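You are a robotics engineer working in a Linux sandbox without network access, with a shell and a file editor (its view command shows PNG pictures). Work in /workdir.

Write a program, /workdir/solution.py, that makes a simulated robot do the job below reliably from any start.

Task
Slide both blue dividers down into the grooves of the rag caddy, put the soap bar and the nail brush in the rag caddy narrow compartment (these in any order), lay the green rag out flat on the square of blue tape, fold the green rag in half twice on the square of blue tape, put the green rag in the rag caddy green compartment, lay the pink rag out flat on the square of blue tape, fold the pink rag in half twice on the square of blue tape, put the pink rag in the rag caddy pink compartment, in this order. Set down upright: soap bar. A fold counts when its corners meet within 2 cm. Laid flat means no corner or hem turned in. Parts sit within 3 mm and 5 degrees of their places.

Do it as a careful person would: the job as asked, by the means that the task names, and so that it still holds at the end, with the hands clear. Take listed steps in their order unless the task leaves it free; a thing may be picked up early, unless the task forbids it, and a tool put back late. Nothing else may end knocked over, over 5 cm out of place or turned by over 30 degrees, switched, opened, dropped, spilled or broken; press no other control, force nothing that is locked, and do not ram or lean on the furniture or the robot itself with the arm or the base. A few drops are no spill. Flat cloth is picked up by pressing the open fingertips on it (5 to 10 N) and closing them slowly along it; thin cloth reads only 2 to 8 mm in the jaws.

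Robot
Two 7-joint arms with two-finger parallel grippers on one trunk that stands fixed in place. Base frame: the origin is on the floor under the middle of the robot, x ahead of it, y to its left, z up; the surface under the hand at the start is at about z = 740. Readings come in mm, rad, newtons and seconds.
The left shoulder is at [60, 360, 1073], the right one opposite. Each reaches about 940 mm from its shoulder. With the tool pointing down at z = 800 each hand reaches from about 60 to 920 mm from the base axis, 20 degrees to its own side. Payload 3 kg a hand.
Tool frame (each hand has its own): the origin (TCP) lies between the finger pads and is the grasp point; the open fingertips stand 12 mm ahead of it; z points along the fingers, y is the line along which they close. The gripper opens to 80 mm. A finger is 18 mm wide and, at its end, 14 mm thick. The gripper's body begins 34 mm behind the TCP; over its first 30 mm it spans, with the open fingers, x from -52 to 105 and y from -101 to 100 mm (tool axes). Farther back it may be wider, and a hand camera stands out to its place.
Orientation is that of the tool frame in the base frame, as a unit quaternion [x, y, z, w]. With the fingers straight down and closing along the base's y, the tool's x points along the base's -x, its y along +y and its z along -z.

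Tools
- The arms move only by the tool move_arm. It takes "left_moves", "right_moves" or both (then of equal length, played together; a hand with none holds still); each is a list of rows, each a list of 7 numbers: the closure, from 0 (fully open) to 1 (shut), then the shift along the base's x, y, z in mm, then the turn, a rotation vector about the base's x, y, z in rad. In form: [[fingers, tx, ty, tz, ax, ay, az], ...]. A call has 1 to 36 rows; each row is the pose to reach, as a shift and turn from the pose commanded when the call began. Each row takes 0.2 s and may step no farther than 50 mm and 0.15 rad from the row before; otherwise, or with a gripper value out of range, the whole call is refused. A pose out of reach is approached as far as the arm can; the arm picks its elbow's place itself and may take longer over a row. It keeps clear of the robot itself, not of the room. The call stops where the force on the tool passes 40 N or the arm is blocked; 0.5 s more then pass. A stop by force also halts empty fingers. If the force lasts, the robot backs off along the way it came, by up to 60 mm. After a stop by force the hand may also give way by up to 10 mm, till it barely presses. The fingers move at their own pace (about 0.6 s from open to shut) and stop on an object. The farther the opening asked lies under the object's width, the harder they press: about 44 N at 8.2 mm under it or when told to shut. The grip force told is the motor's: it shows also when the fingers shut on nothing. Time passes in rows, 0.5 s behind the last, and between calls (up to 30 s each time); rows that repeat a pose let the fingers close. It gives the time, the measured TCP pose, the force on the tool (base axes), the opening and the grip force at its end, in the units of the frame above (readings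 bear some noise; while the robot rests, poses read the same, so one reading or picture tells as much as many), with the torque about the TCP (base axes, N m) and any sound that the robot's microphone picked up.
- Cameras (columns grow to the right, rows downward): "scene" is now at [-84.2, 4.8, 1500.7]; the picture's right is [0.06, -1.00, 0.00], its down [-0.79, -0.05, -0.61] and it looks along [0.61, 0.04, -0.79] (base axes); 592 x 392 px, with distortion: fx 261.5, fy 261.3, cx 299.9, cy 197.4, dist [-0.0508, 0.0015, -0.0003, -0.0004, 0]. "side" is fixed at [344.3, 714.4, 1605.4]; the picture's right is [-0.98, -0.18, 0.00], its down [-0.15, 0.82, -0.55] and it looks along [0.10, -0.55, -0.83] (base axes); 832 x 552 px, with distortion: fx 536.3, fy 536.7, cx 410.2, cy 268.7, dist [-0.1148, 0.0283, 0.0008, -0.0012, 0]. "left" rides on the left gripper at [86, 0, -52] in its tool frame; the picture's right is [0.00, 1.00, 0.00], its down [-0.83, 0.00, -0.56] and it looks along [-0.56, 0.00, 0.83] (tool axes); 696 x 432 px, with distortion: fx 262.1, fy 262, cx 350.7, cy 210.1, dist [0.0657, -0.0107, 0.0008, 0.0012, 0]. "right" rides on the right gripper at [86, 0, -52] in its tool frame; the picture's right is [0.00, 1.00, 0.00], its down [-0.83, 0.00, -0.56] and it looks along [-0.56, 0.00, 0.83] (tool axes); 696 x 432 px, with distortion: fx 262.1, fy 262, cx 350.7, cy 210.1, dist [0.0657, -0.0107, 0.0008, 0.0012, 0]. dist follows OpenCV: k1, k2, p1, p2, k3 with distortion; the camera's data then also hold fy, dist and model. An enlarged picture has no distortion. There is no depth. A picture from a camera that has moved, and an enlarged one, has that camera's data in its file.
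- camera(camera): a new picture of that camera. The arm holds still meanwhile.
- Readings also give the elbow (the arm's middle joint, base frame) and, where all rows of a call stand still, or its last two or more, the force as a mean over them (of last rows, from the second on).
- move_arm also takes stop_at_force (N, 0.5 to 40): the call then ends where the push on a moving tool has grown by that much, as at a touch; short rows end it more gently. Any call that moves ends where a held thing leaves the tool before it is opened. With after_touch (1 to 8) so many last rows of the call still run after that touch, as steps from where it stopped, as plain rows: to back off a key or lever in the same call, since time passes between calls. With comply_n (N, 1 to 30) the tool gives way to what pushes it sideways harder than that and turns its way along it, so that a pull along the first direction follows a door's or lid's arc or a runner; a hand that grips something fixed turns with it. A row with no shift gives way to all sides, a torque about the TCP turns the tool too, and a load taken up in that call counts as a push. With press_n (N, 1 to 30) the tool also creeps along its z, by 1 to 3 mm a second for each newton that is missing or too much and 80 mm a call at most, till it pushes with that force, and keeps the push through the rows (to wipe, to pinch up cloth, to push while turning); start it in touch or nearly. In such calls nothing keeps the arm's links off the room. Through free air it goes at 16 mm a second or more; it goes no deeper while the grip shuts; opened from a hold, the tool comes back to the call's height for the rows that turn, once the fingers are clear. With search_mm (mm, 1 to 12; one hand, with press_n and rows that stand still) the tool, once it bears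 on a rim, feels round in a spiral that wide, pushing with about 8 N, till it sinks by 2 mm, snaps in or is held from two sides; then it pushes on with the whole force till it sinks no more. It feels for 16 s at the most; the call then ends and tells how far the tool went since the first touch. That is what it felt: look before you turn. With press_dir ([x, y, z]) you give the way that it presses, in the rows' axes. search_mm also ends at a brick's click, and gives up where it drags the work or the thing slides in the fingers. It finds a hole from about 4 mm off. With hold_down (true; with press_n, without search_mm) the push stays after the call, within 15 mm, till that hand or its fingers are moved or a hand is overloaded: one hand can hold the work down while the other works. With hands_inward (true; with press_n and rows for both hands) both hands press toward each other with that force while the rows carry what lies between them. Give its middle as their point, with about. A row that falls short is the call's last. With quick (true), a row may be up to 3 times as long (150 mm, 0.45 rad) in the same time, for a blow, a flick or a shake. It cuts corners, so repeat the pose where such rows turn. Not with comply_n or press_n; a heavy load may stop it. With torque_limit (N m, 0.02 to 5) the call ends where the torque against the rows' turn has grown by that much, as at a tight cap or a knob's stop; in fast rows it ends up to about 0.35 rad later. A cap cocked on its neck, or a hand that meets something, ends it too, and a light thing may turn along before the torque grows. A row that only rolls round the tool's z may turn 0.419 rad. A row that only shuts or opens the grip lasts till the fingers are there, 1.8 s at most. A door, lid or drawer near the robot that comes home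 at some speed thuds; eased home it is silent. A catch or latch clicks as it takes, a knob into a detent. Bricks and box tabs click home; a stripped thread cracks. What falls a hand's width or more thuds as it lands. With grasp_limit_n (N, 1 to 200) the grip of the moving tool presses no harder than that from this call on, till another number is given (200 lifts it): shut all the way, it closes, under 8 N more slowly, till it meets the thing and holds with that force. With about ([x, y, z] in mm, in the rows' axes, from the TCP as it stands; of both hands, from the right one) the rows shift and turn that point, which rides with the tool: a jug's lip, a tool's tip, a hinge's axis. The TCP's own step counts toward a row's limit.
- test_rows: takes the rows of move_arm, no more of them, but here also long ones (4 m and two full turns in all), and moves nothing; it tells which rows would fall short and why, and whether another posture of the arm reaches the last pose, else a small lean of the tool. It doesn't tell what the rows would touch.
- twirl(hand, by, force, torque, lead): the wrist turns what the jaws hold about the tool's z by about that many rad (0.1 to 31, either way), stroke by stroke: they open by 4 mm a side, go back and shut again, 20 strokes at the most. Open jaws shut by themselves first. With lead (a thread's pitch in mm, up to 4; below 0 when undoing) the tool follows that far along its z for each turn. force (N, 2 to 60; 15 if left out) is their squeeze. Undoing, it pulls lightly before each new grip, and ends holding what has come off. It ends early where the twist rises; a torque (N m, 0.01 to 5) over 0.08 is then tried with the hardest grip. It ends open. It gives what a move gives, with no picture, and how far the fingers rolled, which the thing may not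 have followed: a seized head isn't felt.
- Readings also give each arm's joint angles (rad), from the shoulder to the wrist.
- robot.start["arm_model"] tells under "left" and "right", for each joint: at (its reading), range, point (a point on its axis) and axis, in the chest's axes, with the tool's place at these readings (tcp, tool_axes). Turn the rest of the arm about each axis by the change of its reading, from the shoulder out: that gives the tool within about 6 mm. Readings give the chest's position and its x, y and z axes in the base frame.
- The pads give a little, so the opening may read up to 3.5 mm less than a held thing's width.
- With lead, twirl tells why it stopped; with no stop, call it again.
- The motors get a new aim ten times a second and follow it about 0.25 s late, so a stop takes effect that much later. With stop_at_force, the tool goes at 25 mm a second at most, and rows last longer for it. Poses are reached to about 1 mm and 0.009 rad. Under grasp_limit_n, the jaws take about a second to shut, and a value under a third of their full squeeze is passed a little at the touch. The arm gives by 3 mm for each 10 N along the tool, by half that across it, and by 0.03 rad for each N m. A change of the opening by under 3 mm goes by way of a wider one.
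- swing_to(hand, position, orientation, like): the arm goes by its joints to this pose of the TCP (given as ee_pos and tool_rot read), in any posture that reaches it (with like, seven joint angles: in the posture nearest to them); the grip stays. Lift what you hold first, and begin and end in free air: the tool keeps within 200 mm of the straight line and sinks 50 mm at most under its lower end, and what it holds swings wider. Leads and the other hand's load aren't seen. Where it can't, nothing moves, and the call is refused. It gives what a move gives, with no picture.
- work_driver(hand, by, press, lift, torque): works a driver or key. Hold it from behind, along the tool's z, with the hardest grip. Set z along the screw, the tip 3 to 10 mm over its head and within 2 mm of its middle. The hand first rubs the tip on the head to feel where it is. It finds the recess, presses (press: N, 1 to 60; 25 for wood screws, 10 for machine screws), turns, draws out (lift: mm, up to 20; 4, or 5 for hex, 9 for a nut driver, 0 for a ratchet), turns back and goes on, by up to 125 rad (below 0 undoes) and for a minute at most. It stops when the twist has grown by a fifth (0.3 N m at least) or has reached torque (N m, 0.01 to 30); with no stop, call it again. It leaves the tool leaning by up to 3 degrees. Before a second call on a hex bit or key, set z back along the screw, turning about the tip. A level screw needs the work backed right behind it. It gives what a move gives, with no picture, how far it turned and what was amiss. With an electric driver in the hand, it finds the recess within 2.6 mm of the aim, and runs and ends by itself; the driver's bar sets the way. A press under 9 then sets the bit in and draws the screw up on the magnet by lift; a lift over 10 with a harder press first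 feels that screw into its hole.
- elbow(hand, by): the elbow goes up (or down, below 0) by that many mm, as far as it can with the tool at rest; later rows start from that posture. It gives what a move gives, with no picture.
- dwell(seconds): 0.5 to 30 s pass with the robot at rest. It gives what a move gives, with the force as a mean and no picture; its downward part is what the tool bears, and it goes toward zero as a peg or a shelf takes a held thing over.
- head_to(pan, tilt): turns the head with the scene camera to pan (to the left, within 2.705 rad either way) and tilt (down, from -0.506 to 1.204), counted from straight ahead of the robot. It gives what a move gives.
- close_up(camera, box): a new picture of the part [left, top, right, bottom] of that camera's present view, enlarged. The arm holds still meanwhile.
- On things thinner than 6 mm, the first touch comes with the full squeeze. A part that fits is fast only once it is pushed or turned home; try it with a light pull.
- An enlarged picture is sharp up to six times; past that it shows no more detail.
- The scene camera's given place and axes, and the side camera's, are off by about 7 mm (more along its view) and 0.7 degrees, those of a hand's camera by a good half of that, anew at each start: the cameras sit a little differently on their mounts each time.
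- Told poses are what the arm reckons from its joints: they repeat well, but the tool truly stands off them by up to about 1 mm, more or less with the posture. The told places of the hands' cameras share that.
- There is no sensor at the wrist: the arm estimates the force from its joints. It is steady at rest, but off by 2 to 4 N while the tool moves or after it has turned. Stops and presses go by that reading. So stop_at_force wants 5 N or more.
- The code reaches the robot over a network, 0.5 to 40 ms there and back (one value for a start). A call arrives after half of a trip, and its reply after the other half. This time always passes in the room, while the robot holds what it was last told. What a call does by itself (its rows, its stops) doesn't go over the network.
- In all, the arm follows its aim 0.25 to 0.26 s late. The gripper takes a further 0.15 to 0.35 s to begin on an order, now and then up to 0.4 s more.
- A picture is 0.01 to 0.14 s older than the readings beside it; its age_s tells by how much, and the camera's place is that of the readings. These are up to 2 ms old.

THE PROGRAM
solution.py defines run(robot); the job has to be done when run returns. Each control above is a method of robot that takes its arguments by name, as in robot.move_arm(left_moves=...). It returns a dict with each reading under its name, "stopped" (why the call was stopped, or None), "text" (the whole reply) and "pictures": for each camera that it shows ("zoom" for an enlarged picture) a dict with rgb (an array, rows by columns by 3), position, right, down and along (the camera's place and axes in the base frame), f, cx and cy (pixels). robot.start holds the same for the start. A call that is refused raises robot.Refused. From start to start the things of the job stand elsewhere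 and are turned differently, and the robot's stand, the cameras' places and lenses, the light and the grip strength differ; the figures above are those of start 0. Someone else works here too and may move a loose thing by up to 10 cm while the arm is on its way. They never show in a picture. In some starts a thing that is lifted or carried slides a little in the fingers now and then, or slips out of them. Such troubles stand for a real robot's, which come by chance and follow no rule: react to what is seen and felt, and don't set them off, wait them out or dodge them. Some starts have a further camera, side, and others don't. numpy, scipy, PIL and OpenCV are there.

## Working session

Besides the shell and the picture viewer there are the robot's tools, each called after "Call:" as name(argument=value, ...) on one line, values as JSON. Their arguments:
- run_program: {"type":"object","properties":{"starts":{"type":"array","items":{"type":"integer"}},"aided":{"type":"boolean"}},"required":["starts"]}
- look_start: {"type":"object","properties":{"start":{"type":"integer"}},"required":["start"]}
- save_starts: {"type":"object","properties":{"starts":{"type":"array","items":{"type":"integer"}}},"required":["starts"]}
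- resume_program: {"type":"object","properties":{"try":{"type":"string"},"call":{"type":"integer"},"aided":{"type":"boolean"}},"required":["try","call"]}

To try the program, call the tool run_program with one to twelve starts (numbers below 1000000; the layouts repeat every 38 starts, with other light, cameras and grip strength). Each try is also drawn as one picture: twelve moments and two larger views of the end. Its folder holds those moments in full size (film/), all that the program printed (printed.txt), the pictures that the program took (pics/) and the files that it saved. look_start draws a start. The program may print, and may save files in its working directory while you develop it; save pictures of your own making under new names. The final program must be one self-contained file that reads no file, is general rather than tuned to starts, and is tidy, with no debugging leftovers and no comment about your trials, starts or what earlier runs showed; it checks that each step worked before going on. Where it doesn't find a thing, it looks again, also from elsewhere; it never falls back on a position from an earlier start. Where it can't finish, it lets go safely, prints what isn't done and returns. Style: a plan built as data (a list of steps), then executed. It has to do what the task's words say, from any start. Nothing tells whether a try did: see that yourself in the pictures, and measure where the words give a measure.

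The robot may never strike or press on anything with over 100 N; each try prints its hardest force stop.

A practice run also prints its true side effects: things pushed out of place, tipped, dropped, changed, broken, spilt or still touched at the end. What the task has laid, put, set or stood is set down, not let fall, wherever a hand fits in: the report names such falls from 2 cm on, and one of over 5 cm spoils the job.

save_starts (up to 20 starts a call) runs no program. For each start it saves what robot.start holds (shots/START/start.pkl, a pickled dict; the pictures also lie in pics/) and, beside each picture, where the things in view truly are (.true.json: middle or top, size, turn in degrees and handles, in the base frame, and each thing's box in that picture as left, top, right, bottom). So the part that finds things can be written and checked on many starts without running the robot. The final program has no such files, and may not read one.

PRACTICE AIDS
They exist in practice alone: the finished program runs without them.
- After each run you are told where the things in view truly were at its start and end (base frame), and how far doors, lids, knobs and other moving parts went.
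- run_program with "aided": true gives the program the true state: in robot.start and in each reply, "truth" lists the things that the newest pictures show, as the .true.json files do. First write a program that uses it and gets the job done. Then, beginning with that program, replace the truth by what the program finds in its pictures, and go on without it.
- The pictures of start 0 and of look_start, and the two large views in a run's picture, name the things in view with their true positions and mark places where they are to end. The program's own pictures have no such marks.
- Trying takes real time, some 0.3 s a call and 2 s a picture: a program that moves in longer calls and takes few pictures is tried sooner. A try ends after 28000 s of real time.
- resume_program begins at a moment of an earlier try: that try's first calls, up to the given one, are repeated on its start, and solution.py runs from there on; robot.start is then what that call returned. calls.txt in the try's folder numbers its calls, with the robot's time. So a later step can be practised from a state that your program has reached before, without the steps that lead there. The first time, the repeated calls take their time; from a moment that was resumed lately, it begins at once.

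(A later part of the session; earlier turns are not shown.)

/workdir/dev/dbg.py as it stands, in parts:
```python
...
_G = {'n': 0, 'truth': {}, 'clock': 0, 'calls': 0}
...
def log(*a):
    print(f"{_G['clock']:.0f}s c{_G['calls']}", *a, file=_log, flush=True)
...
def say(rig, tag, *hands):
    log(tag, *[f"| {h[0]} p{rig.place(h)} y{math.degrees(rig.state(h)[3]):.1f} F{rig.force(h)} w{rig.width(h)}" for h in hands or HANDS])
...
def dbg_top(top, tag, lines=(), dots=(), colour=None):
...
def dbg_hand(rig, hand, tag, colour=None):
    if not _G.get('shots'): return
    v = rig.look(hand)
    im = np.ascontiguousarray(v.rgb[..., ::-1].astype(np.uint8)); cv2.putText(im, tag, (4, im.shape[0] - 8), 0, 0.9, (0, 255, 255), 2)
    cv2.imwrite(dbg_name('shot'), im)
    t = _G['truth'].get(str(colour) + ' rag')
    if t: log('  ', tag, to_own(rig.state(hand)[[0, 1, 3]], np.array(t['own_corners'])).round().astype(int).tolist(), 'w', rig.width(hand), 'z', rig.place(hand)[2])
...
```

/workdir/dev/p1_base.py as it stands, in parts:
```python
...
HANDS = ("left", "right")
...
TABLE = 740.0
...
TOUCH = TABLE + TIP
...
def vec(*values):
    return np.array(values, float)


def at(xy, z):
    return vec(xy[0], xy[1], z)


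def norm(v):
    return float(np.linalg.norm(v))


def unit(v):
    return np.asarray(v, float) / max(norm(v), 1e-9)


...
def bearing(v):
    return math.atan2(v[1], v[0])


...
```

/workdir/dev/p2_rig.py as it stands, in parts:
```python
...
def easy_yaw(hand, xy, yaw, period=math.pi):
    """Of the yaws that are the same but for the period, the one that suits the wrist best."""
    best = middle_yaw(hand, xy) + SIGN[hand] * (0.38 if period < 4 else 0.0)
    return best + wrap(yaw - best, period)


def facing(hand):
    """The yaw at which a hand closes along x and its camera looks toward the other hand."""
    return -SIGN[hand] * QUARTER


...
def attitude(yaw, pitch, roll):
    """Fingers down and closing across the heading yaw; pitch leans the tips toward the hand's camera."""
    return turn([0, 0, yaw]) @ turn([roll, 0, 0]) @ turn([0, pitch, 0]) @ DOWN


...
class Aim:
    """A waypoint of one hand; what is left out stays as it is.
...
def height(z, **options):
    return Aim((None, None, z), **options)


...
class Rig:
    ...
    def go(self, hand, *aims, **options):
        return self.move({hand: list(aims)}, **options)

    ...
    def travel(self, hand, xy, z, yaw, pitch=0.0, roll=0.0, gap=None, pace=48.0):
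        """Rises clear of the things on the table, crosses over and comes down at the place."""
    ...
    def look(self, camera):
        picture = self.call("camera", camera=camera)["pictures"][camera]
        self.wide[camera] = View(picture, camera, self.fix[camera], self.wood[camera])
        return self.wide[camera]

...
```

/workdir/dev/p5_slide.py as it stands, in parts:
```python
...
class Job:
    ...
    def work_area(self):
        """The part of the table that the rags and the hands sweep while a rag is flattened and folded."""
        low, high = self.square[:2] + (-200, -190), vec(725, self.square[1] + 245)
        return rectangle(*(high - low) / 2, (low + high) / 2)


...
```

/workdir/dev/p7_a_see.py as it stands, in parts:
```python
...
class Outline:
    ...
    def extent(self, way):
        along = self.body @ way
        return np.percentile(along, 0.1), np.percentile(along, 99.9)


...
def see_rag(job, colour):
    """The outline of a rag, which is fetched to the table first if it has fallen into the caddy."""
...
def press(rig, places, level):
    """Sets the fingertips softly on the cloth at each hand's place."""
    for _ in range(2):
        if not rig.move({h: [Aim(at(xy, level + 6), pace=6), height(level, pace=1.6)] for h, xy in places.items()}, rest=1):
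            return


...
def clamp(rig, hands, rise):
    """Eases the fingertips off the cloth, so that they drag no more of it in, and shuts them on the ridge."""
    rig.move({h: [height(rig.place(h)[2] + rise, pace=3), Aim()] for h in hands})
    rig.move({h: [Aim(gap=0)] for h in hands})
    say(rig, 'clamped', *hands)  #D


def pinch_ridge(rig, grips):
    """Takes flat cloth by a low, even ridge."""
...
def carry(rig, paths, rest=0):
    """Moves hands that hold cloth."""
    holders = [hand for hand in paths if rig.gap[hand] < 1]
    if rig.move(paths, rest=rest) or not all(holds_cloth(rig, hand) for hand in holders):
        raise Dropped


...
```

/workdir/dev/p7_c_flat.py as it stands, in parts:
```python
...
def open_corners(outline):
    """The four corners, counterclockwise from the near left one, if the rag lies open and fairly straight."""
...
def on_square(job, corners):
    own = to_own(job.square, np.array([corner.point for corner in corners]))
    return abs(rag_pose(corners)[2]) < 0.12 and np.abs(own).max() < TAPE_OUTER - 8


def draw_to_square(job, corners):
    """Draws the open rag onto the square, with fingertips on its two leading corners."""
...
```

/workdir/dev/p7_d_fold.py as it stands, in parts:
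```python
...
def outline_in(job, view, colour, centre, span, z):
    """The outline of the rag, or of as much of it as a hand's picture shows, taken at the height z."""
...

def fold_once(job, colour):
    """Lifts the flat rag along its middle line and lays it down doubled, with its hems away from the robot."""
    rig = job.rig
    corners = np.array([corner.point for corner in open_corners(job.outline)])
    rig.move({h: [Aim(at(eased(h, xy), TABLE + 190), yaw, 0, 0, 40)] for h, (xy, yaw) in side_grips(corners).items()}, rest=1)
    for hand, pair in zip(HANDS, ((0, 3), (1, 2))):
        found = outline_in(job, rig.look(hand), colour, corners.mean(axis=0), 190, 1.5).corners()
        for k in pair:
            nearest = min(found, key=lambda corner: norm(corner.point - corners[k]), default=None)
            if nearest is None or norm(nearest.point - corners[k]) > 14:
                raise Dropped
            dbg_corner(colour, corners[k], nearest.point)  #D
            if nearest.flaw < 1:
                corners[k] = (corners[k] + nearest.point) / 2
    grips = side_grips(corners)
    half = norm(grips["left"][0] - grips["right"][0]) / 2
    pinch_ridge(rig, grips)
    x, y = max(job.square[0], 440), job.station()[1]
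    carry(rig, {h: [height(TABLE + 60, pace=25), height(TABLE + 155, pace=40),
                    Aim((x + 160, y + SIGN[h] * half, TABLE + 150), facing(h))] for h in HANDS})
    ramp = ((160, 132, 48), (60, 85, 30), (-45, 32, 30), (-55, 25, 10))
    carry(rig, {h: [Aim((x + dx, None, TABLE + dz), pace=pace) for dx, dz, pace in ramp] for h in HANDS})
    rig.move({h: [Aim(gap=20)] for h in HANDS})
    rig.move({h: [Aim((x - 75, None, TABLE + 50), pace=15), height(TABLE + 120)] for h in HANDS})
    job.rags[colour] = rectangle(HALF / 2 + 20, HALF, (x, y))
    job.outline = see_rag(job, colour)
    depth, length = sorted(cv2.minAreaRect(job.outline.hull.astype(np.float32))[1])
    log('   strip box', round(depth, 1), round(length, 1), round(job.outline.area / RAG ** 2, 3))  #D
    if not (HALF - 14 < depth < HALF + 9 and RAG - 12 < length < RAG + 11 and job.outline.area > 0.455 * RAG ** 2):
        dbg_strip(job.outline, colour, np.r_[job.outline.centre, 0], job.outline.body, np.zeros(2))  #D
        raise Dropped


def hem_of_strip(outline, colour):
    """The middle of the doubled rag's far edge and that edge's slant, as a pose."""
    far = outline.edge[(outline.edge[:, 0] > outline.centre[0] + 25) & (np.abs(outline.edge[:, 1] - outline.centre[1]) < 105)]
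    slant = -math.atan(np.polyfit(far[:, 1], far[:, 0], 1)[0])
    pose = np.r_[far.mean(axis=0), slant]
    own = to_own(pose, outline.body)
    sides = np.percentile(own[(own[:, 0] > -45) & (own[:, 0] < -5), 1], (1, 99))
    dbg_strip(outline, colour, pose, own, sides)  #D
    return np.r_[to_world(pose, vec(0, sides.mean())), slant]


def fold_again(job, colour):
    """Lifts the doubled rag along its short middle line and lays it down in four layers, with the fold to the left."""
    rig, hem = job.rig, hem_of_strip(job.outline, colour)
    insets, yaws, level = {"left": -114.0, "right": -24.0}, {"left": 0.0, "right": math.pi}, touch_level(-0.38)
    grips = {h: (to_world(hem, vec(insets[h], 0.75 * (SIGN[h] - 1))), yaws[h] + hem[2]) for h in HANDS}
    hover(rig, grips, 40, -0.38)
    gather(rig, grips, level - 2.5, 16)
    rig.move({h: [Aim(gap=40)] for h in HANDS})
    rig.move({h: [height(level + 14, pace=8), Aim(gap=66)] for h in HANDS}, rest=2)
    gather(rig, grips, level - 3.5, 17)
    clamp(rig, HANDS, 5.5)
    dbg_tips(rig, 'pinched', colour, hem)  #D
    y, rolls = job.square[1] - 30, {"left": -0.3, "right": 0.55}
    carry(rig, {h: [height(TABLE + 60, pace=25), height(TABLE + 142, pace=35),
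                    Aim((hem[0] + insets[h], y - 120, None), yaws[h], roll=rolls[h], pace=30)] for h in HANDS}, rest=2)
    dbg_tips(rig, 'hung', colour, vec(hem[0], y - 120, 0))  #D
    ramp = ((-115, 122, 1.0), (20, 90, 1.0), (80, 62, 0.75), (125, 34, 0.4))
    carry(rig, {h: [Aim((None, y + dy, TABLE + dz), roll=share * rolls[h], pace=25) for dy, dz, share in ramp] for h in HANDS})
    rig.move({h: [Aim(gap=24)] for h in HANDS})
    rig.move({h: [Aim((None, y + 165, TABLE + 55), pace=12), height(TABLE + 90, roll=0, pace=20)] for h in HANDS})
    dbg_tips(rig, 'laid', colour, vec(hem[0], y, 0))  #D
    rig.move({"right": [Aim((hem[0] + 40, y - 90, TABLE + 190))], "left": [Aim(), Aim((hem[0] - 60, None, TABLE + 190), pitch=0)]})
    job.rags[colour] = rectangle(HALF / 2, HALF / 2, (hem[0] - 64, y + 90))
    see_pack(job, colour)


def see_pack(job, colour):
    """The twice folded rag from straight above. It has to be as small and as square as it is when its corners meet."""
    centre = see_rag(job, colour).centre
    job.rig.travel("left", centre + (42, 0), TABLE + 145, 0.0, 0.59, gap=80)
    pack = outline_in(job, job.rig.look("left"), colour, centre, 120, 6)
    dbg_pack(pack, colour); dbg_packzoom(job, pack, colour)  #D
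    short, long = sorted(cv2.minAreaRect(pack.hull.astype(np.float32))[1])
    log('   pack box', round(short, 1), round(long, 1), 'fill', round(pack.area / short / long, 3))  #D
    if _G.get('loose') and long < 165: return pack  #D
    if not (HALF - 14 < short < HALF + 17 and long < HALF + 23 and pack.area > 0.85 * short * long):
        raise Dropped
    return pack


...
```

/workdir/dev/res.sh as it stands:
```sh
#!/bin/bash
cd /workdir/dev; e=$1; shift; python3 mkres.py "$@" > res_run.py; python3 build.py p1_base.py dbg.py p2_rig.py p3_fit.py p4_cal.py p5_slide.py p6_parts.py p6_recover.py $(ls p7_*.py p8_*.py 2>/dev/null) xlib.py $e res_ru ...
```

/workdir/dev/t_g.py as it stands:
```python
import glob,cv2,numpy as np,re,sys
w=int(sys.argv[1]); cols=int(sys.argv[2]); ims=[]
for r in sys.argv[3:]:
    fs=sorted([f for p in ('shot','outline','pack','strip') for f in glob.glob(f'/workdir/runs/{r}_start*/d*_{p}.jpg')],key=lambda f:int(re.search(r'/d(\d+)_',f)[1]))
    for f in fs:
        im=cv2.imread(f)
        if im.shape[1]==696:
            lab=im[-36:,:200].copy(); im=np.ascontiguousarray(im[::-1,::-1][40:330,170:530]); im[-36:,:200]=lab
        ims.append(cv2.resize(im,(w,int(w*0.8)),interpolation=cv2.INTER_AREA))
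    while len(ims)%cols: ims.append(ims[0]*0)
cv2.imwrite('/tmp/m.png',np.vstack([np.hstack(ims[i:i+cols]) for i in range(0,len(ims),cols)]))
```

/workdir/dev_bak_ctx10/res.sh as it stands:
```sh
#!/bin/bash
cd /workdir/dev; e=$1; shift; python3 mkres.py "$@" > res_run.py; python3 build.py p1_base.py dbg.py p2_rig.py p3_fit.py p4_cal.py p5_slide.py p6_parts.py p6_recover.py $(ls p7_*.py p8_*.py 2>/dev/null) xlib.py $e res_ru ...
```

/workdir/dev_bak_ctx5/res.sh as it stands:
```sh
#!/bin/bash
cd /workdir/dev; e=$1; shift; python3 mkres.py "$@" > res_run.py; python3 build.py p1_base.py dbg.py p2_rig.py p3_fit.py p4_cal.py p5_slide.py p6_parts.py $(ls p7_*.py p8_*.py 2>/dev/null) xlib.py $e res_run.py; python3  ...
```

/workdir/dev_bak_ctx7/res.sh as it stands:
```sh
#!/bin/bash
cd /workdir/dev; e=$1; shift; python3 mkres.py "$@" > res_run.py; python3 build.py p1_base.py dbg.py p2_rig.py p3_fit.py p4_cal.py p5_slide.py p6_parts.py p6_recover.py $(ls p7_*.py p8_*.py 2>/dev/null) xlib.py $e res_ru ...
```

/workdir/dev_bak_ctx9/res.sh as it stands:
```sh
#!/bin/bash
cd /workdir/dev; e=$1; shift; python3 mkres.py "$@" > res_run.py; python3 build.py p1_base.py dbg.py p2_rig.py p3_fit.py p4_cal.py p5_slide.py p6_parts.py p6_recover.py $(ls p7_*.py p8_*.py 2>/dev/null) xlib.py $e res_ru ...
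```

View /tmp/m.png

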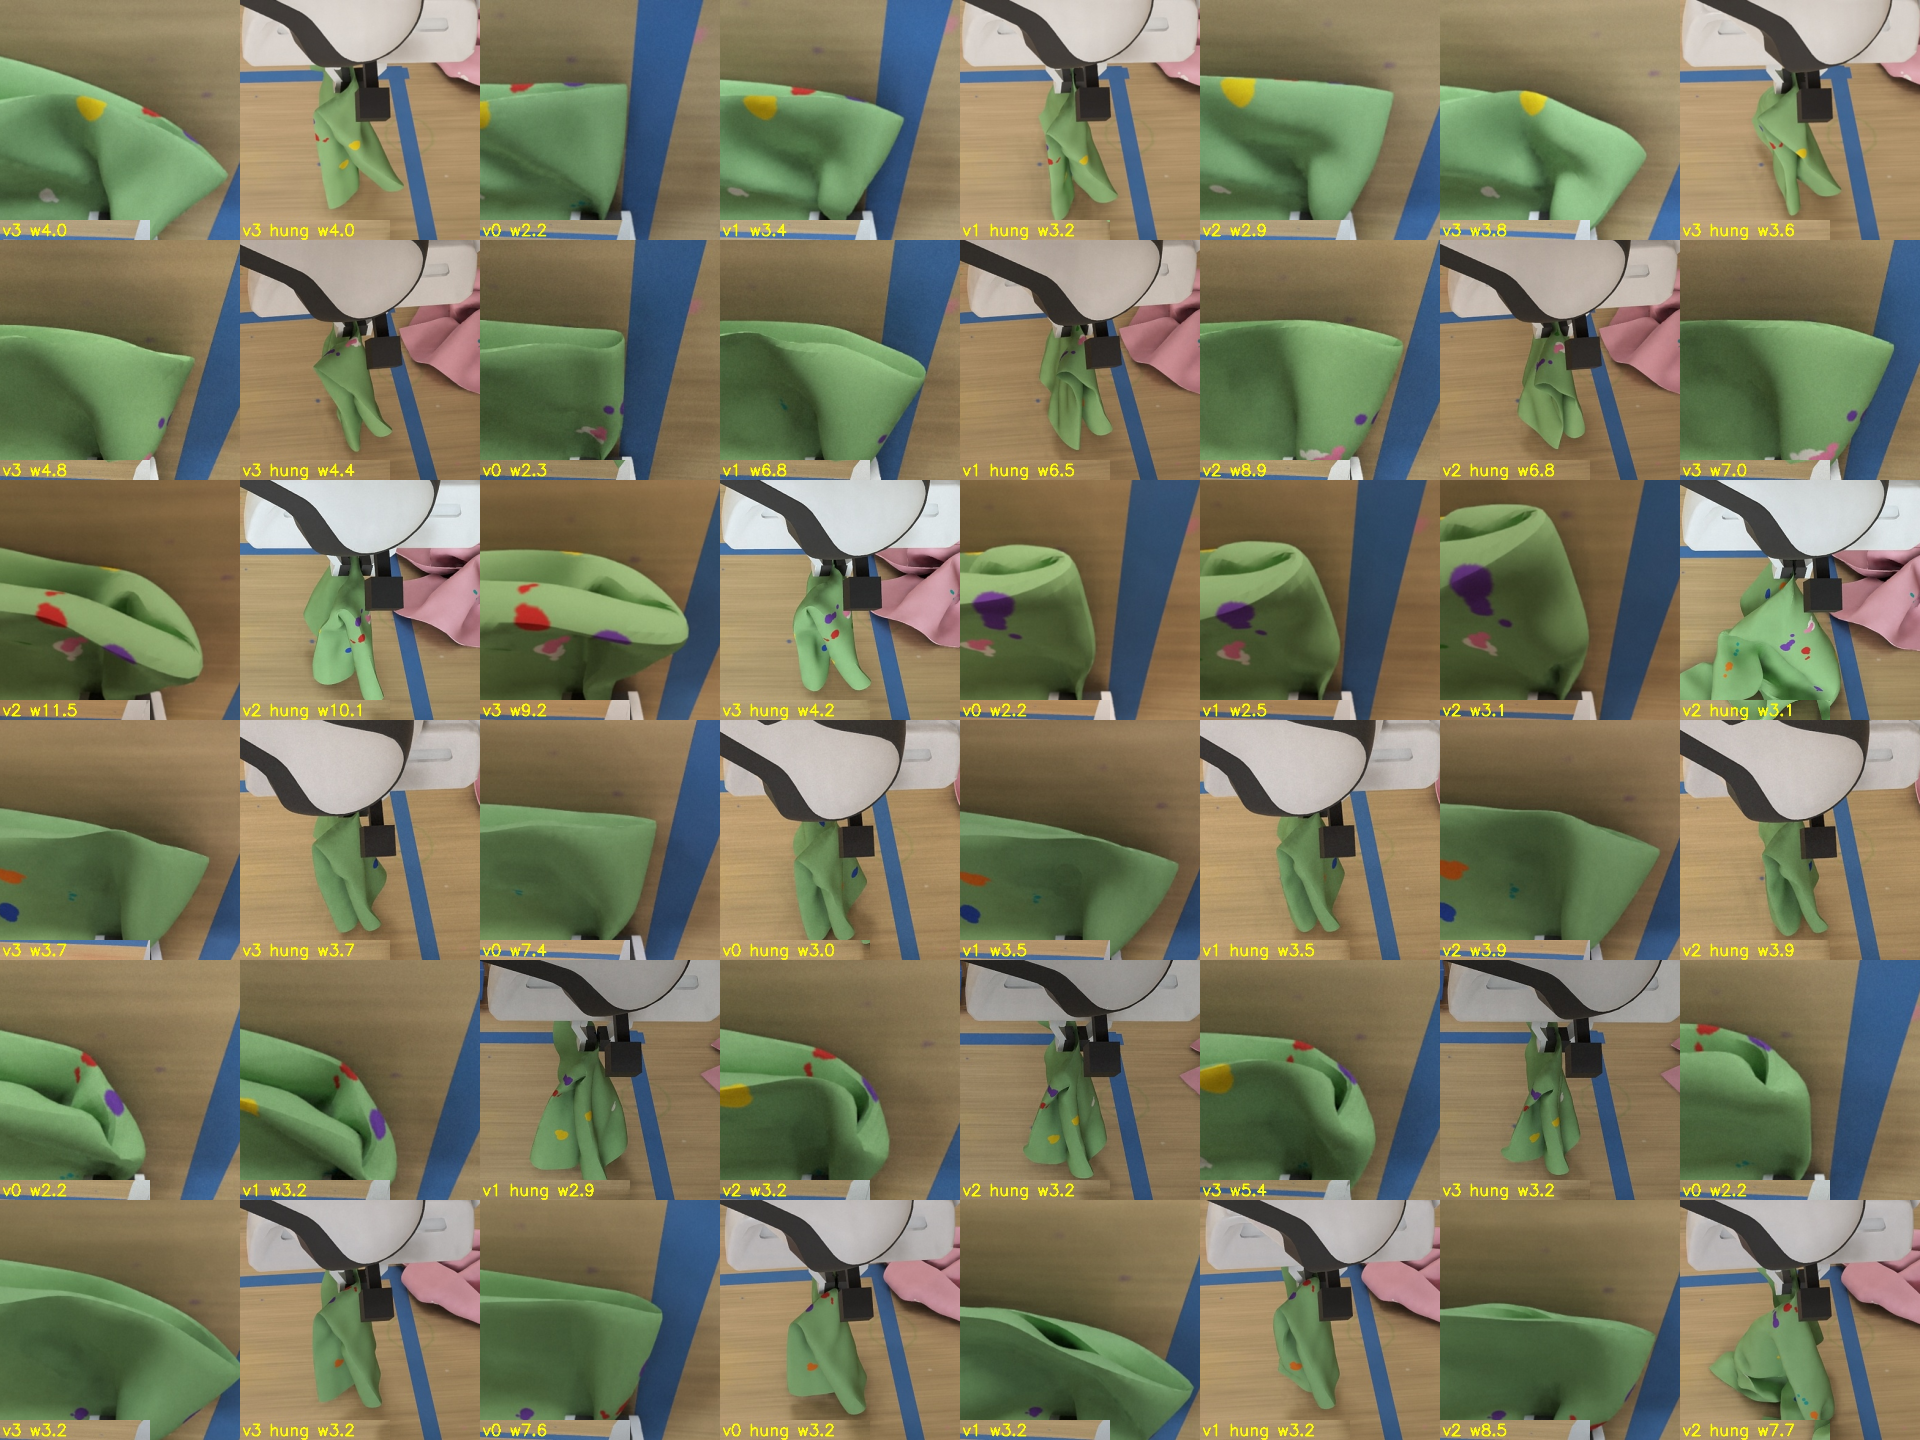

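```bash
cd /workdir/dev; cat > x3.py <<'E'
def now(tag):
    t = _G['truth']['green rag']; c = np.array(t['own_corners'])
    log('XP', tag, 'spread', np.linalg.norm(c[:, None] - c[None], axis=2).max().round(1), (c - (*c.mean(axis=0)[:2], TABLE)).round().astype(int).tolist(), 'mean', c.mean(axis=0)[:2], 'centre', t['centre'][:2], 'top', t['top_z'] - TABLE)


def pat(job, pack, gap, depth, level):
    rig = job.rig
    way = unit(vec(-1, 1))
    near = pack.body[np.linalg.norm(pack.body - pack.centre + 95 * way, axis=1) < 55]
    corner = vec(np.percentile(near[:, 0], 99.7), np.percentile(near[:, 1], 0.3))
    touch = corner + (gap / 2 - 9) * way
    yaw = easy_yaw('left', corner, bearing(way))
    rig.travel('left', touch - 16 * way, TABLE + 35, yaw, gap=gap)
    press(rig, {'left': touch - 16 * way}, level); say(rig, 'down', 'left'); dbg_hand(rig, 'left', 'before')
    rig.go('left', Aim(at(touch + depth * way, level), pace=3), rest=1); dbg_hand(rig, 'left', 'pushed'); now('pushed')
    rig.go('left', Aim(at(touch + (depth - 22) * way, level + 1), pace=5), height(TABLE + 60))


def relay_pack(job, pack):
    rig, gap = job.rig, 68
    grip = vec(np.mean(pack.extent(vec(1, 0))) + 6, pack.extent(vec(0, 1))[1] + 14 - gap / 2)
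    rig.travel("left", grip, TABLE + 35, 0.0, 0.0, -0.06, gap)
    press(rig, {"left": grip}, TOUCH + 1.5)
    rig.go("left", Aim(gap=20)); clamp(rig, ["left"], 2)
    x, y = job.square[0] + 10, job.square[1] + 50
    carry(rig, {"left": [Aim((None, grip[1] - 30, TABLE + 80), roll=0, pace=25), Aim((None, grip[1] - 60, TABLE + 165), pace=30), Aim((x, y - 135, TABLE + 155), 0, gentle=True)]}, rest=2)
    ramp = ((-110, 139), (-40, 99), (20, 79), (58, 54), (60, 26))
    carry(rig, {"left": [Aim((x, y + s, TABLE + dz), pace=20) for s, dz in ramp]})
    rig.go("left", Aim((x, y + 54, TABLE + 26), gap=18))
    rig.go("left", height(TABLE + 90, pace=25), height(TABLE + 160, gap=80))
    return vec(x, y)


def top_look(job, centre):
    job.rig.travel("left", centre + (42, 0), TABLE + 145, 0.0, 0.59, gap=80)
    pack = outline_in(job, job.rig.look("left"), 'green', centre, 120, 6); dbg_top(pack.top, 'pack', [], [], 'green'); now('rest')
    return pack


def exp(job, tag):
    _G['shots'] = 1; _G['job'] = job; _G['cap'] = job.rig.reading['clock'] + 130
    centre = np.array(_G['truth']['green rag']['centre'][:2])
    for gap, depth in ((20, 22), (30, 22), (20, 30)):
        pack = top_look(job, centre)
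        pat(job, pack, gap, depth, TOUCH - 1)
        pack = top_look(job, pack.centre)
        centre = relay_pack(job, pack)
E
./res.sh x3.py 106:2:66
```

```text
3332 lines
DUPLICATES ['pat']
```

Call:
resume_program(try="106_start2", call=224, aided=true)

```text
start 2: the program ran to its end; ended at 563 s after 58 calls; force stops 3, the hardest at 40 N; side effects: none; picture: runs/114_start2/film.png
truly, at the start (base frame, mm): rag caddy middle [420.0, 228.0, 760.0], turned 179.0 degrees; divider middle [660.0, -221.0, 769.0], turned 40.0 degrees; divider middle [631.0, -188.0, 769.0], turned 40.0 degrees; soap bar middle [747.0, -119.0, 764.0], turned 130.0 degrees; rag caddy narrow compartment top [417.0, 54.0, 746.0], turned 179.0 degrees; nail brush middle [796.0, -77.0, 764.0], turned 130.0 degrees; green rag middle [353.0, -435.0, 758.0], its own corners [[291.0, -530.0, 741.0], [336.0, -447.0, 741.0], [355.0, -308.0, 741.0], [341.0, -489.0, 771.0]], 27% lying open; square of blue tape top [440.0, -140.0, 740.0], turned -90.0 degrees; rag caddy green compartment top [422.0, 337.0, 746.0], turned 179.0 degrees; pink rag middle [575.0, -434.0, 759.0], its own corners [[623.0, -445.0, 741.0], [584.0, -342.0, 750.0], [528.0, -341.0, 741.0], [549.0, -554.0, 741.0]], 34% lying open; rag caddy pink compartment top [419.0, 163.0, 746.0], turned 179.0 degrees; divider board middle [695.0, -163.0, 750.0], turned 40.0 degrees
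truly, at the end (base frame, mm): rag caddy middle [459.0, 327.0, 760.0], turned 179.0 degrees; divider middle [799.0, -360.0, 769.0], turned 41.0 degrees; divider middle [771.0, -327.0, 769.0], turned 41.0 degrees; soap bar middle [887.0, -258.0, 764.0], turned 131.0 degrees; rag caddy narrow compartment top [457.0, 154.0, 746.0], turned 179.0 degrees; nail brush middle [935.0, -216.0, 764.0], turned 131.0 degrees; green rag middle [446.0, -48.0, 745.0], its own corners [[509.0, -105.0, 741.0], [504.0, -110.0, 741.0], [504.0, -114.0, 741.0], [515.0, -103.0, 746.0]], 27% lying open; square of blue tape top [440.0, -140.0, 740.0], turned -90.0 degrees; rag caddy green compartment top [460.0, 436.0, 746.0], turned 179.0 degrees; pink rag middle [575.0, -434.0, 759.0], its own corners [[623.0, -445.0, 741.0], [584.0, -342.0, 750.0], [528.0, -341.0, 741.0], [549.0, -554.0, 741.0]], 34% lying open; rag caddy pink compartment top [458.0, 263.0, 746.0], turned 179.0 degrees
```

```bash
cd /workdir; grep -v FOLD2 runs/114_start2/log.txt | cut -c1-200; cd dev; python3 t_g.py 380 4 114
```

```text
458s c3 XP rest spread 15.6 [[4, 9, 1], [-6, 0, 1], [-2, -3, 2], [4, -6, 5]] mean [ 494.5 -147. ] centre [436.0, -81.0] top 24.0
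464s c5 down | l p[ 513.  -163.1  752.6] y-45.1 F[-0.4  0.2  6.3] w19.6
467s c8 XP pushed spread 14.1 [[6, 8, 1], [-4, -2, 1], [-2, -2, 1], [0, -2, 1]] mean [ 479.5 -132.5] centre [434.0, -79.0] top 27.0
468s c9    STOP in row 3 (left hand): the force on the tool passed its limit at 40 
471s c11 XP rest spread 16.2 [[3, 11, 1], [-7, -1, 1], [-1, -4, 1], [5, -5, 2]] mean [ 492.  -143.8] centre [435.0, -79.0] top 25.0
482s c16 clamped | l p[443.7 -29.2 755.5] y-0.1 F[-0.3  2.3  5.4] w3.4
494s c22 XP rest spread 20.3 [[0, 4, 1], [-8, -2, 1], [-2, -6, 1], [10, 5, 2]] mean [ 498.5 -122.8] centre [444.0, -56.0] top 30.0
499s c24 down | l p[ 518.5 -135.7  752.4] y-44.9 F[-1.4  2.   6.1] w29.6
503s c27 XP pushed spread 19.2 [[4, -1, 1], [-9, -1, 1], [-5, -1, 1], [10, 2, 1]] mean [ 486.  -112.2] centre [442.0, -53.0] top 30.0
504s c28    STOP in row 3 (left hand): the force on the tool passed its limit at 40 
507s c30 XP rest spread 24.0 [[-2, 5, 1], [-10, -2, 1], [-2, -6, 1], [13, 4, 4]] mean [ 496.8 -120.8] centre [443.0, -54.0] top 30.0
516s c35 clamped | l p[448.7  -0.6 756.3] y0.1 F[0.5 0.4 1. ] w3.4
528s c41 XP rest spread 21.2 [[-2, 3, 1], [-8, -3, 1], [-2, -5, 1], [11, 6, 4]] mean [ 500.8 -129.8] centre [446.0, -63.0] top 31.0
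534s c43 down | l p[ 526.3 -146.3  752.7] y-45.3 F[-0.9  2.2  4.1] w19.9
538s c46 XP pushed spread 18.7 [[4, 0, 1], [-8, -2, 1], [-4, -1, 1], [10, 3, 1]] mean [ 482.5 -114. ] centre [442.0, -57.0] top 31.0
539s c47    STOP in row 3 (left hand): the force on the tool passed its limit at 40 
542s c49 XP rest spread 22.4 [[-2, 3, 1], [-8, -4, 1], [-2, -6, 1], [12, 6, 2]] mean [ 499.  -122.2] centre [444.0, -57.0] top 31.0
552s c54 clamped | l p[449.5  -5.7 756.3] y0.2 F[0.5 3.5 4.5] w10.6
562s c58 done
```

View /tmp/m.png

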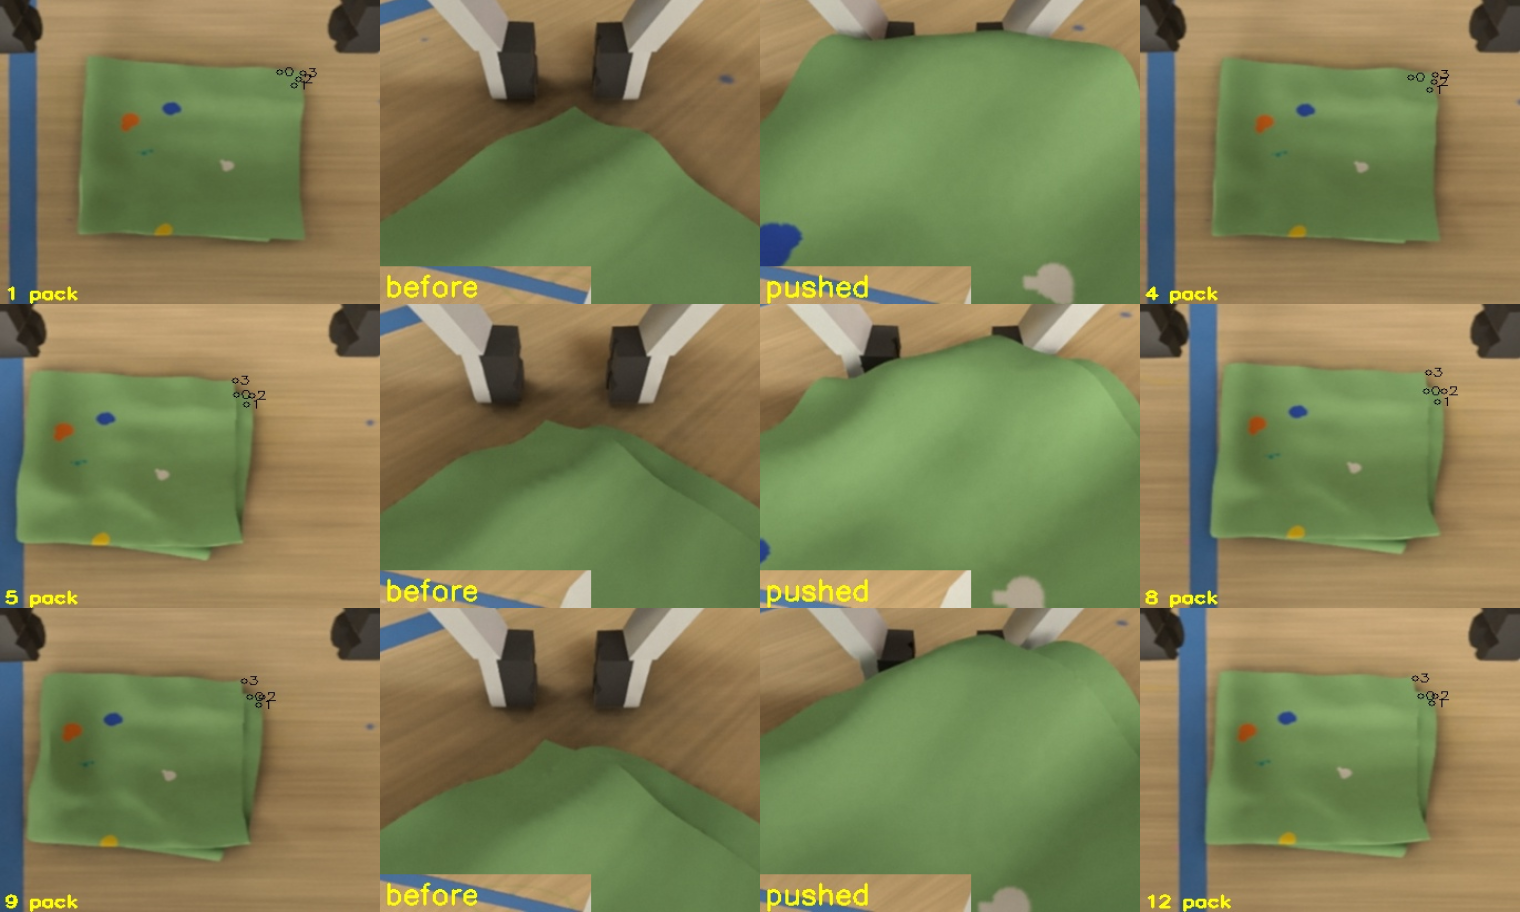

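```bash
cd /workdir/dev; grep -n "^def attitude" -A8 p1_base.py p2_rig.py; grep -n "^def facing" -A4 p*.py; python3 - <<'E'
import re
s=open('p7_d_fold.py').read()
a=s.index("def fold_once"); b=s.index("def hem_of_strip"); c=s.index("def fold_again"); d=s.index("def see_pack")
f1=s[a:b].replace("def fold_once(job, colour):","def fold_x(job, colour, R):")
f1=f1.replace("TABLE + 150), facing(h))] for h in HANDS})","TABLE + 150), facing(h), roll=rolls[h])] for h in HANDS})")
f1=f1.replace("    pinch_ridge(rig, grips)\n","    pinch_ridge(rig, grips)\n    rolls = {h: R * np.sign(attitude(facing(h), 0, 0.3)[0, 2]) for h in HANDS}\n")
f1=f1.replace("ramp = ((160, 132, 48), (60, 85, 30), (-45, 32, 30), (-55, 25, 10))","ramp = ((160, 132, 1, 48), (60, 88, 1, 30), (-30, 56, 0.9, 30), (-62, 34, 0.42 / R, 12))")
f1=f1.replace("Aim((x + dx, None, TABLE + dz), pace=pace) for dx, dz, pace in ramp","Aim((x + dx, None, TABLE + dz), roll=share * rolls[h], pace=pace) for dx, dz, share, pace in ramp")
f1=f1.replace("[Aim((x - 75, None, TABLE + 50), pace=15), height(TABLE + 120)]","[Aim((x - 90, None, TABLE + 58), pace=15), height(TABLE + 120, roll=0)]")
f2=s[c:d].replace("def fold_again(job, colour):","def fold_y(job, colour, RL, RR):").replace('{"left": -0.3, "right": 0.55}','{"left": RL, "right": RR}')
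f2=f2.replace("(80, 62, 0.75), (125, 34, 0.4))","(80, 66, 0.8), (125, 36, 0.4))")
open('x4.py','w').write(f1+f2+'''
def exp(job, tag):
    colour = 'green'; _G['job'] = job; _G['cap'] = job.rig.reading['clock'] + 120; _G['loose'] = 1
    job.rags[colour] = job.work_area(); job.outline = see_rag(job, colour)
    log('tips', attitude(0, -0.38, -0.3)[:, 2], attitude(math.pi, -0.38, 0.55)[:, 2])
    if not on_square(job, open_corners(job.outline)):
        draw_to_square(job, open_corners(job.outline)); job.rags[colour] = job.work_area(); job.outline = see_rag(job, colour)
    fold_x(job, colour, 0.75)
    fold_y(job, colour, -0.7, 0.9)
''')
E
./res.sh x4.py 036:2:158
```

```text
p2_rig.py:57:def attitude(yaw, pitch, roll):
p2_rig.py-58-    """Fingers down and closing across the heading yaw; pitch leans the tips toward the hand's camera."""
p2_rig.py-59-    return turn([0, 0, yaw]) @ turn([roll, 0, 0]) @ turn([0, pitch, 0]) @ DOWN
p2_rig.py-60-
p2_rig.py-61-
p2_rig.py-62-def angles_of(axes):
p2_rig.py-63-    yaw, roll, pitch = Rotation.from_matrix(axes @ DOWN).as_euler("ZXY")
p2_rig.py-64-    return yaw, pitch, roll
p2_rig.py-65-
p2_rig.py:44:def facing(hand):
p2_rig.py-45-    """The yaw at which a hand closes along x and its camera looks toward the other hand."""
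p2_rig.py-46-    return -SIGN[hand] * QUARTER
p2_rig.py-47-
p2_rig.py-48-
3354 lines
```

Call:
resume_program(try="036_start2", call=158, aided=true)

```text
start 2: the program ran to its end; ended at 406 s after 48 calls; force stops 0; side effects: none; picture: runs/115_start2/film.png
truly, at the start (base frame, mm): rag caddy middle [420.0, 228.0, 760.0], turned 179.0 degrees; divider middle [660.0, -221.0, 769.0], turned 40.0 degrees; divider middle [631.0, -188.0, 769.0], turned 40.0 degrees; soap bar middle [747.0, -119.0, 764.0], turned 130.0 degrees; rag caddy narrow compartment top [417.0, 54.0, 746.0], turned 179.0 degrees; nail brush middle [796.0, -77.0, 764.0], turned 130.0 degrees; green rag middle [353.0, -435.0, 758.0], its own corners [[291.0, -530.0, 741.0], [336.0, -447.0, 741.0], [355.0, -308.0, 741.0], [341.0, -489.0, 771.0]], 27% lying open; square of blue tape top [440.0, -140.0, 740.0], turned -90.0 degrees; rag caddy green compartment top [422.0, 337.0, 746.0], turned 179.0 degrees; pink rag middle [575.0, -434.0, 759.0], its own corners [[623.0, -445.0, 741.0], [584.0, -342.0, 750.0], [528.0, -341.0, 741.0], [549.0, -554.0, 741.0]], 34% lying open; rag caddy pink compartment top [419.0, 163.0, 746.0], turned 179.0 degrees; divider board middle [695.0, -163.0, 750.0], turned 40.0 degrees
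truly, at the end (base frame, mm): rag caddy middle [459.0, 327.0, 760.0], turned 179.0 degrees; divider middle [799.0, -360.0, 769.0], turned 41.0 degrees; divider middle [771.0, -327.0, 769.0], turned 41.0 degrees; soap bar middle [887.0, -258.0, 764.0], turned 131.0 degrees; rag caddy narrow compartment top [457.0, 154.0, 746.0], turned 179.0 degrees; nail brush middle [935.0, -216.0, 764.0], turned 131.0 degrees; green rag middle [435.0, -81.0, 744.0], its own corners [[498.0, -143.0, 741.0], [496.0, -147.0, 741.0], [494.0, -148.0, 746.0], [497.0, -143.0, 753.0]], 27% lying open; square of blue tape top [440.0, -140.0, 740.0], turned -90.0 degrees; rag caddy green compartment top [460.0, 436.0, 746.0], turned 179.0 degrees; pink rag middle [575.0, -434.0, 759.0], its own corners [[623.0, -445.0, 741.0], [584.0, -342.0, 750.0], [528.0, -341.0, 741.0], [549.0, -554.0, 741.0]], 34% lying open; rag caddy pink compartment top [458.0, 263.0, 746.0], turned 179.0 degrees; divider board middle [835.0, -302.0, 750.0], turned 41.0 degrees
```

```bash
cd /workdir; cat runs/115_start2/log.txt | cut -c1-200; grep -E "FOLD1|pinched \[|hung \[|laid \[|FOLD2" runs/106_start2/log.txt | cut -c1-160 | head -6
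```

```text
0s c2 tips [ 0.4 -0.3 -0.9] [-0.4 -0.5 -0.8]
318s c4    corner err scene [-0.8 -0.2] [-1.9 -1.8]
318s c4    corner err scene [-0.8  1.3] [0.7 0.5]
318s c5    corner err scene [ 0.8 -0.3] [1.2 0.2]
318s c5    corner err scene [ 3.9 -0.2] [3.7 2.9]
323s c8 pressed | l p[440.   -9.1 754.3] y-89.0 F[0.5 1.1 5.6] w40.1 | r p[ 444.2 -237.8  753.9] y91.0 F[-2.6 -3.3 15.7] w40.1
326s c9 gathered | l p[440.5  -9.3 754.3] y-89.6 F[ 1.3 -0.2  4.2] w13.1 | r p[ 444.7 -237.5  754. ] y91.0 F[ 2.4 -1.9  8.2] w11.8
333s c11 clamped | l p[439.7  -8.3 754.7] y-89.5 F[ 1.  -1.6  1. ] w2.7 | r p[ 443.  -237.4  754. ] y91.0 F[ 2.2 -0.3  2.2] w2.3
342s c14    strays right 6 of 7 (array([  66.2, -538.8, 1346.3]), np.float64(157.94988745157673)) [1.17, -0.64, -1.17, 3.44, -0.59, 0.42, -0.82] now 3.0
345s c15    strays right 0 of 1 (array([  98.6, -419.3, 1391.9]), np.float64(67.98969179512298)) [1.11, -0.29, -0.83, 3.0, -0.37, 0.4, -0.95] now 33.0
346s c16    strays right 0 of 1 (array([  98.6, -419.3, 1391.9]), np.float64(67.98969179512298)) [1.11, -0.29, -0.83, 3.0, -0.37, 0.4, -0.95] now 33.0
346s c17    strays right 0 of 15 (array([  82.3, -435.5, 1390. ]), np.float64(78.57747522482751)) [1.02, -0.35, -0.79, 2.9, -0.48, 0.54, -0.87] now 59.0
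348s c18    strays right 2 of 15 (array([   4.2, -433.8, 1386.3]), np.float64(69.80306261969467)) [0.53, -0.5, -0.44, 2.88, -0.31, 0.74, -1.2] now 24.0
349s c19    strays right 0 of 12 (array([   8.6, -427.3, 1388.5]), np.float64(64.00637366143019)) [0.51, -0.48, -0.42, 2.81, -0.27, 0.78, -1.11] now 67.0
355s c23    strip box 136.8 268.0 0.498
355s c23 FOLD1 miss [0. 0. 8.] [ 2. -0.  2.] corners [[-5, -132, 1], [-5, -132, 9], [-3, 132, 6], [-1, 132, 8]] top 752.0
355s c23    strip slant 0.006 x [-132.1    0.3] y 262.0 area 0.498
365s c26 pressed | l p[ 387.8 -126.9  756.2] y0.5 F[ 0.7  1.8 12.5] w39.7 | r p[ 478.  -127.3  756.9] y180.3 F[-2.3 -0.9 12.3] w40.1
367s c27 gathered | l p[ 388.2 -127.3  756.3] y0.6 F[1.6 0.  9.3] w15.8 | r p[ 478.6 -126.8  756.8] y180.2 F[ 0.8  0.7 12. ] w15.4
374s c31 pressed | l p[ 387.6 -127.4  756.3] y0.7 F[ 1.3  3.1 14.7] w66.1 | r p[ 478.4 -127.   756.9] y180.4 F[-3.8 -3.7 16.7] w65.5
377s c32 gathered | l p[ 388.3 -127.6  756.1] y0.4 F[ 1.   1.3 15.4] w16.1 | r p[ 479.3 -125.9  756.8] y180.6 F[ 1.4 -0.5 14. ] w16.3
381s c34 clamped | l p[ 388.3 -127.1  757. ] y0.4 F[-0.7  2.6  2. ] w4.2 | r p[ 477.8 -127.   757.2] y180.3 F[ 0.3 -0.2  2.8] w4.6
381s c35    pinched [[-1, 104, 8], [-3, 104, 6], [-2, -103, 1], [-2, -103, 8]]
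384s c37    hung [[-1, -12, 26], [-6, -14, 25], [-6, -30, 26], [-1, -37, 37]]
391s c41    laid [[-3, 26, 1], [-5, 22, 1], [-7, 21, 6], [-4, 26, 13]]
406s c47 FOLD2 green spread 12.7 [[-5, 3, 1], [-7, -1, 1], [-9, -2, 6], [-6, 3, 13]] top 754.0 open 0.27
406s c47    pack 138.6 137.2 area 0.263
406s c48    pack box 138.0 138.1 fill 0.978
406s c48 done
403s c42 FOLD1 miss [ 8.  -2.1  2. ] [ 8.  -1.1  2. ] corners [[-10, -132, 1], [-2, -134, 3], [-9, 134, 3], [-1, 133, 5]] top 761.0
433s c54    pinched [[1, 103, 5], [-7, 104, 3], [-9, -103, 1], [-2, -104, 2]]
436s c56    hung [[-5, -7, 20], [-13, -6, 20], [-15, -26, 21], [-11, -28, 24]]
443s c60    laid [[-6, 31, 1], [-17, 22, 1], [-12, 19, 2], [-7, 16, 5]]
456s c66 FOLD2 green spread 15.6 [[-10, 14, 1], [-21, 5, 1], [-16, 2, 2], [-11, -1, 5]] top 764.0 open 0.27
467s c73 FOLD2 green spread 15.6 [[-11, 14, 1], [-22, 5, 1], [-17, 2, 2], [-12, -1, 5]] top 764.0 open 0.27
```

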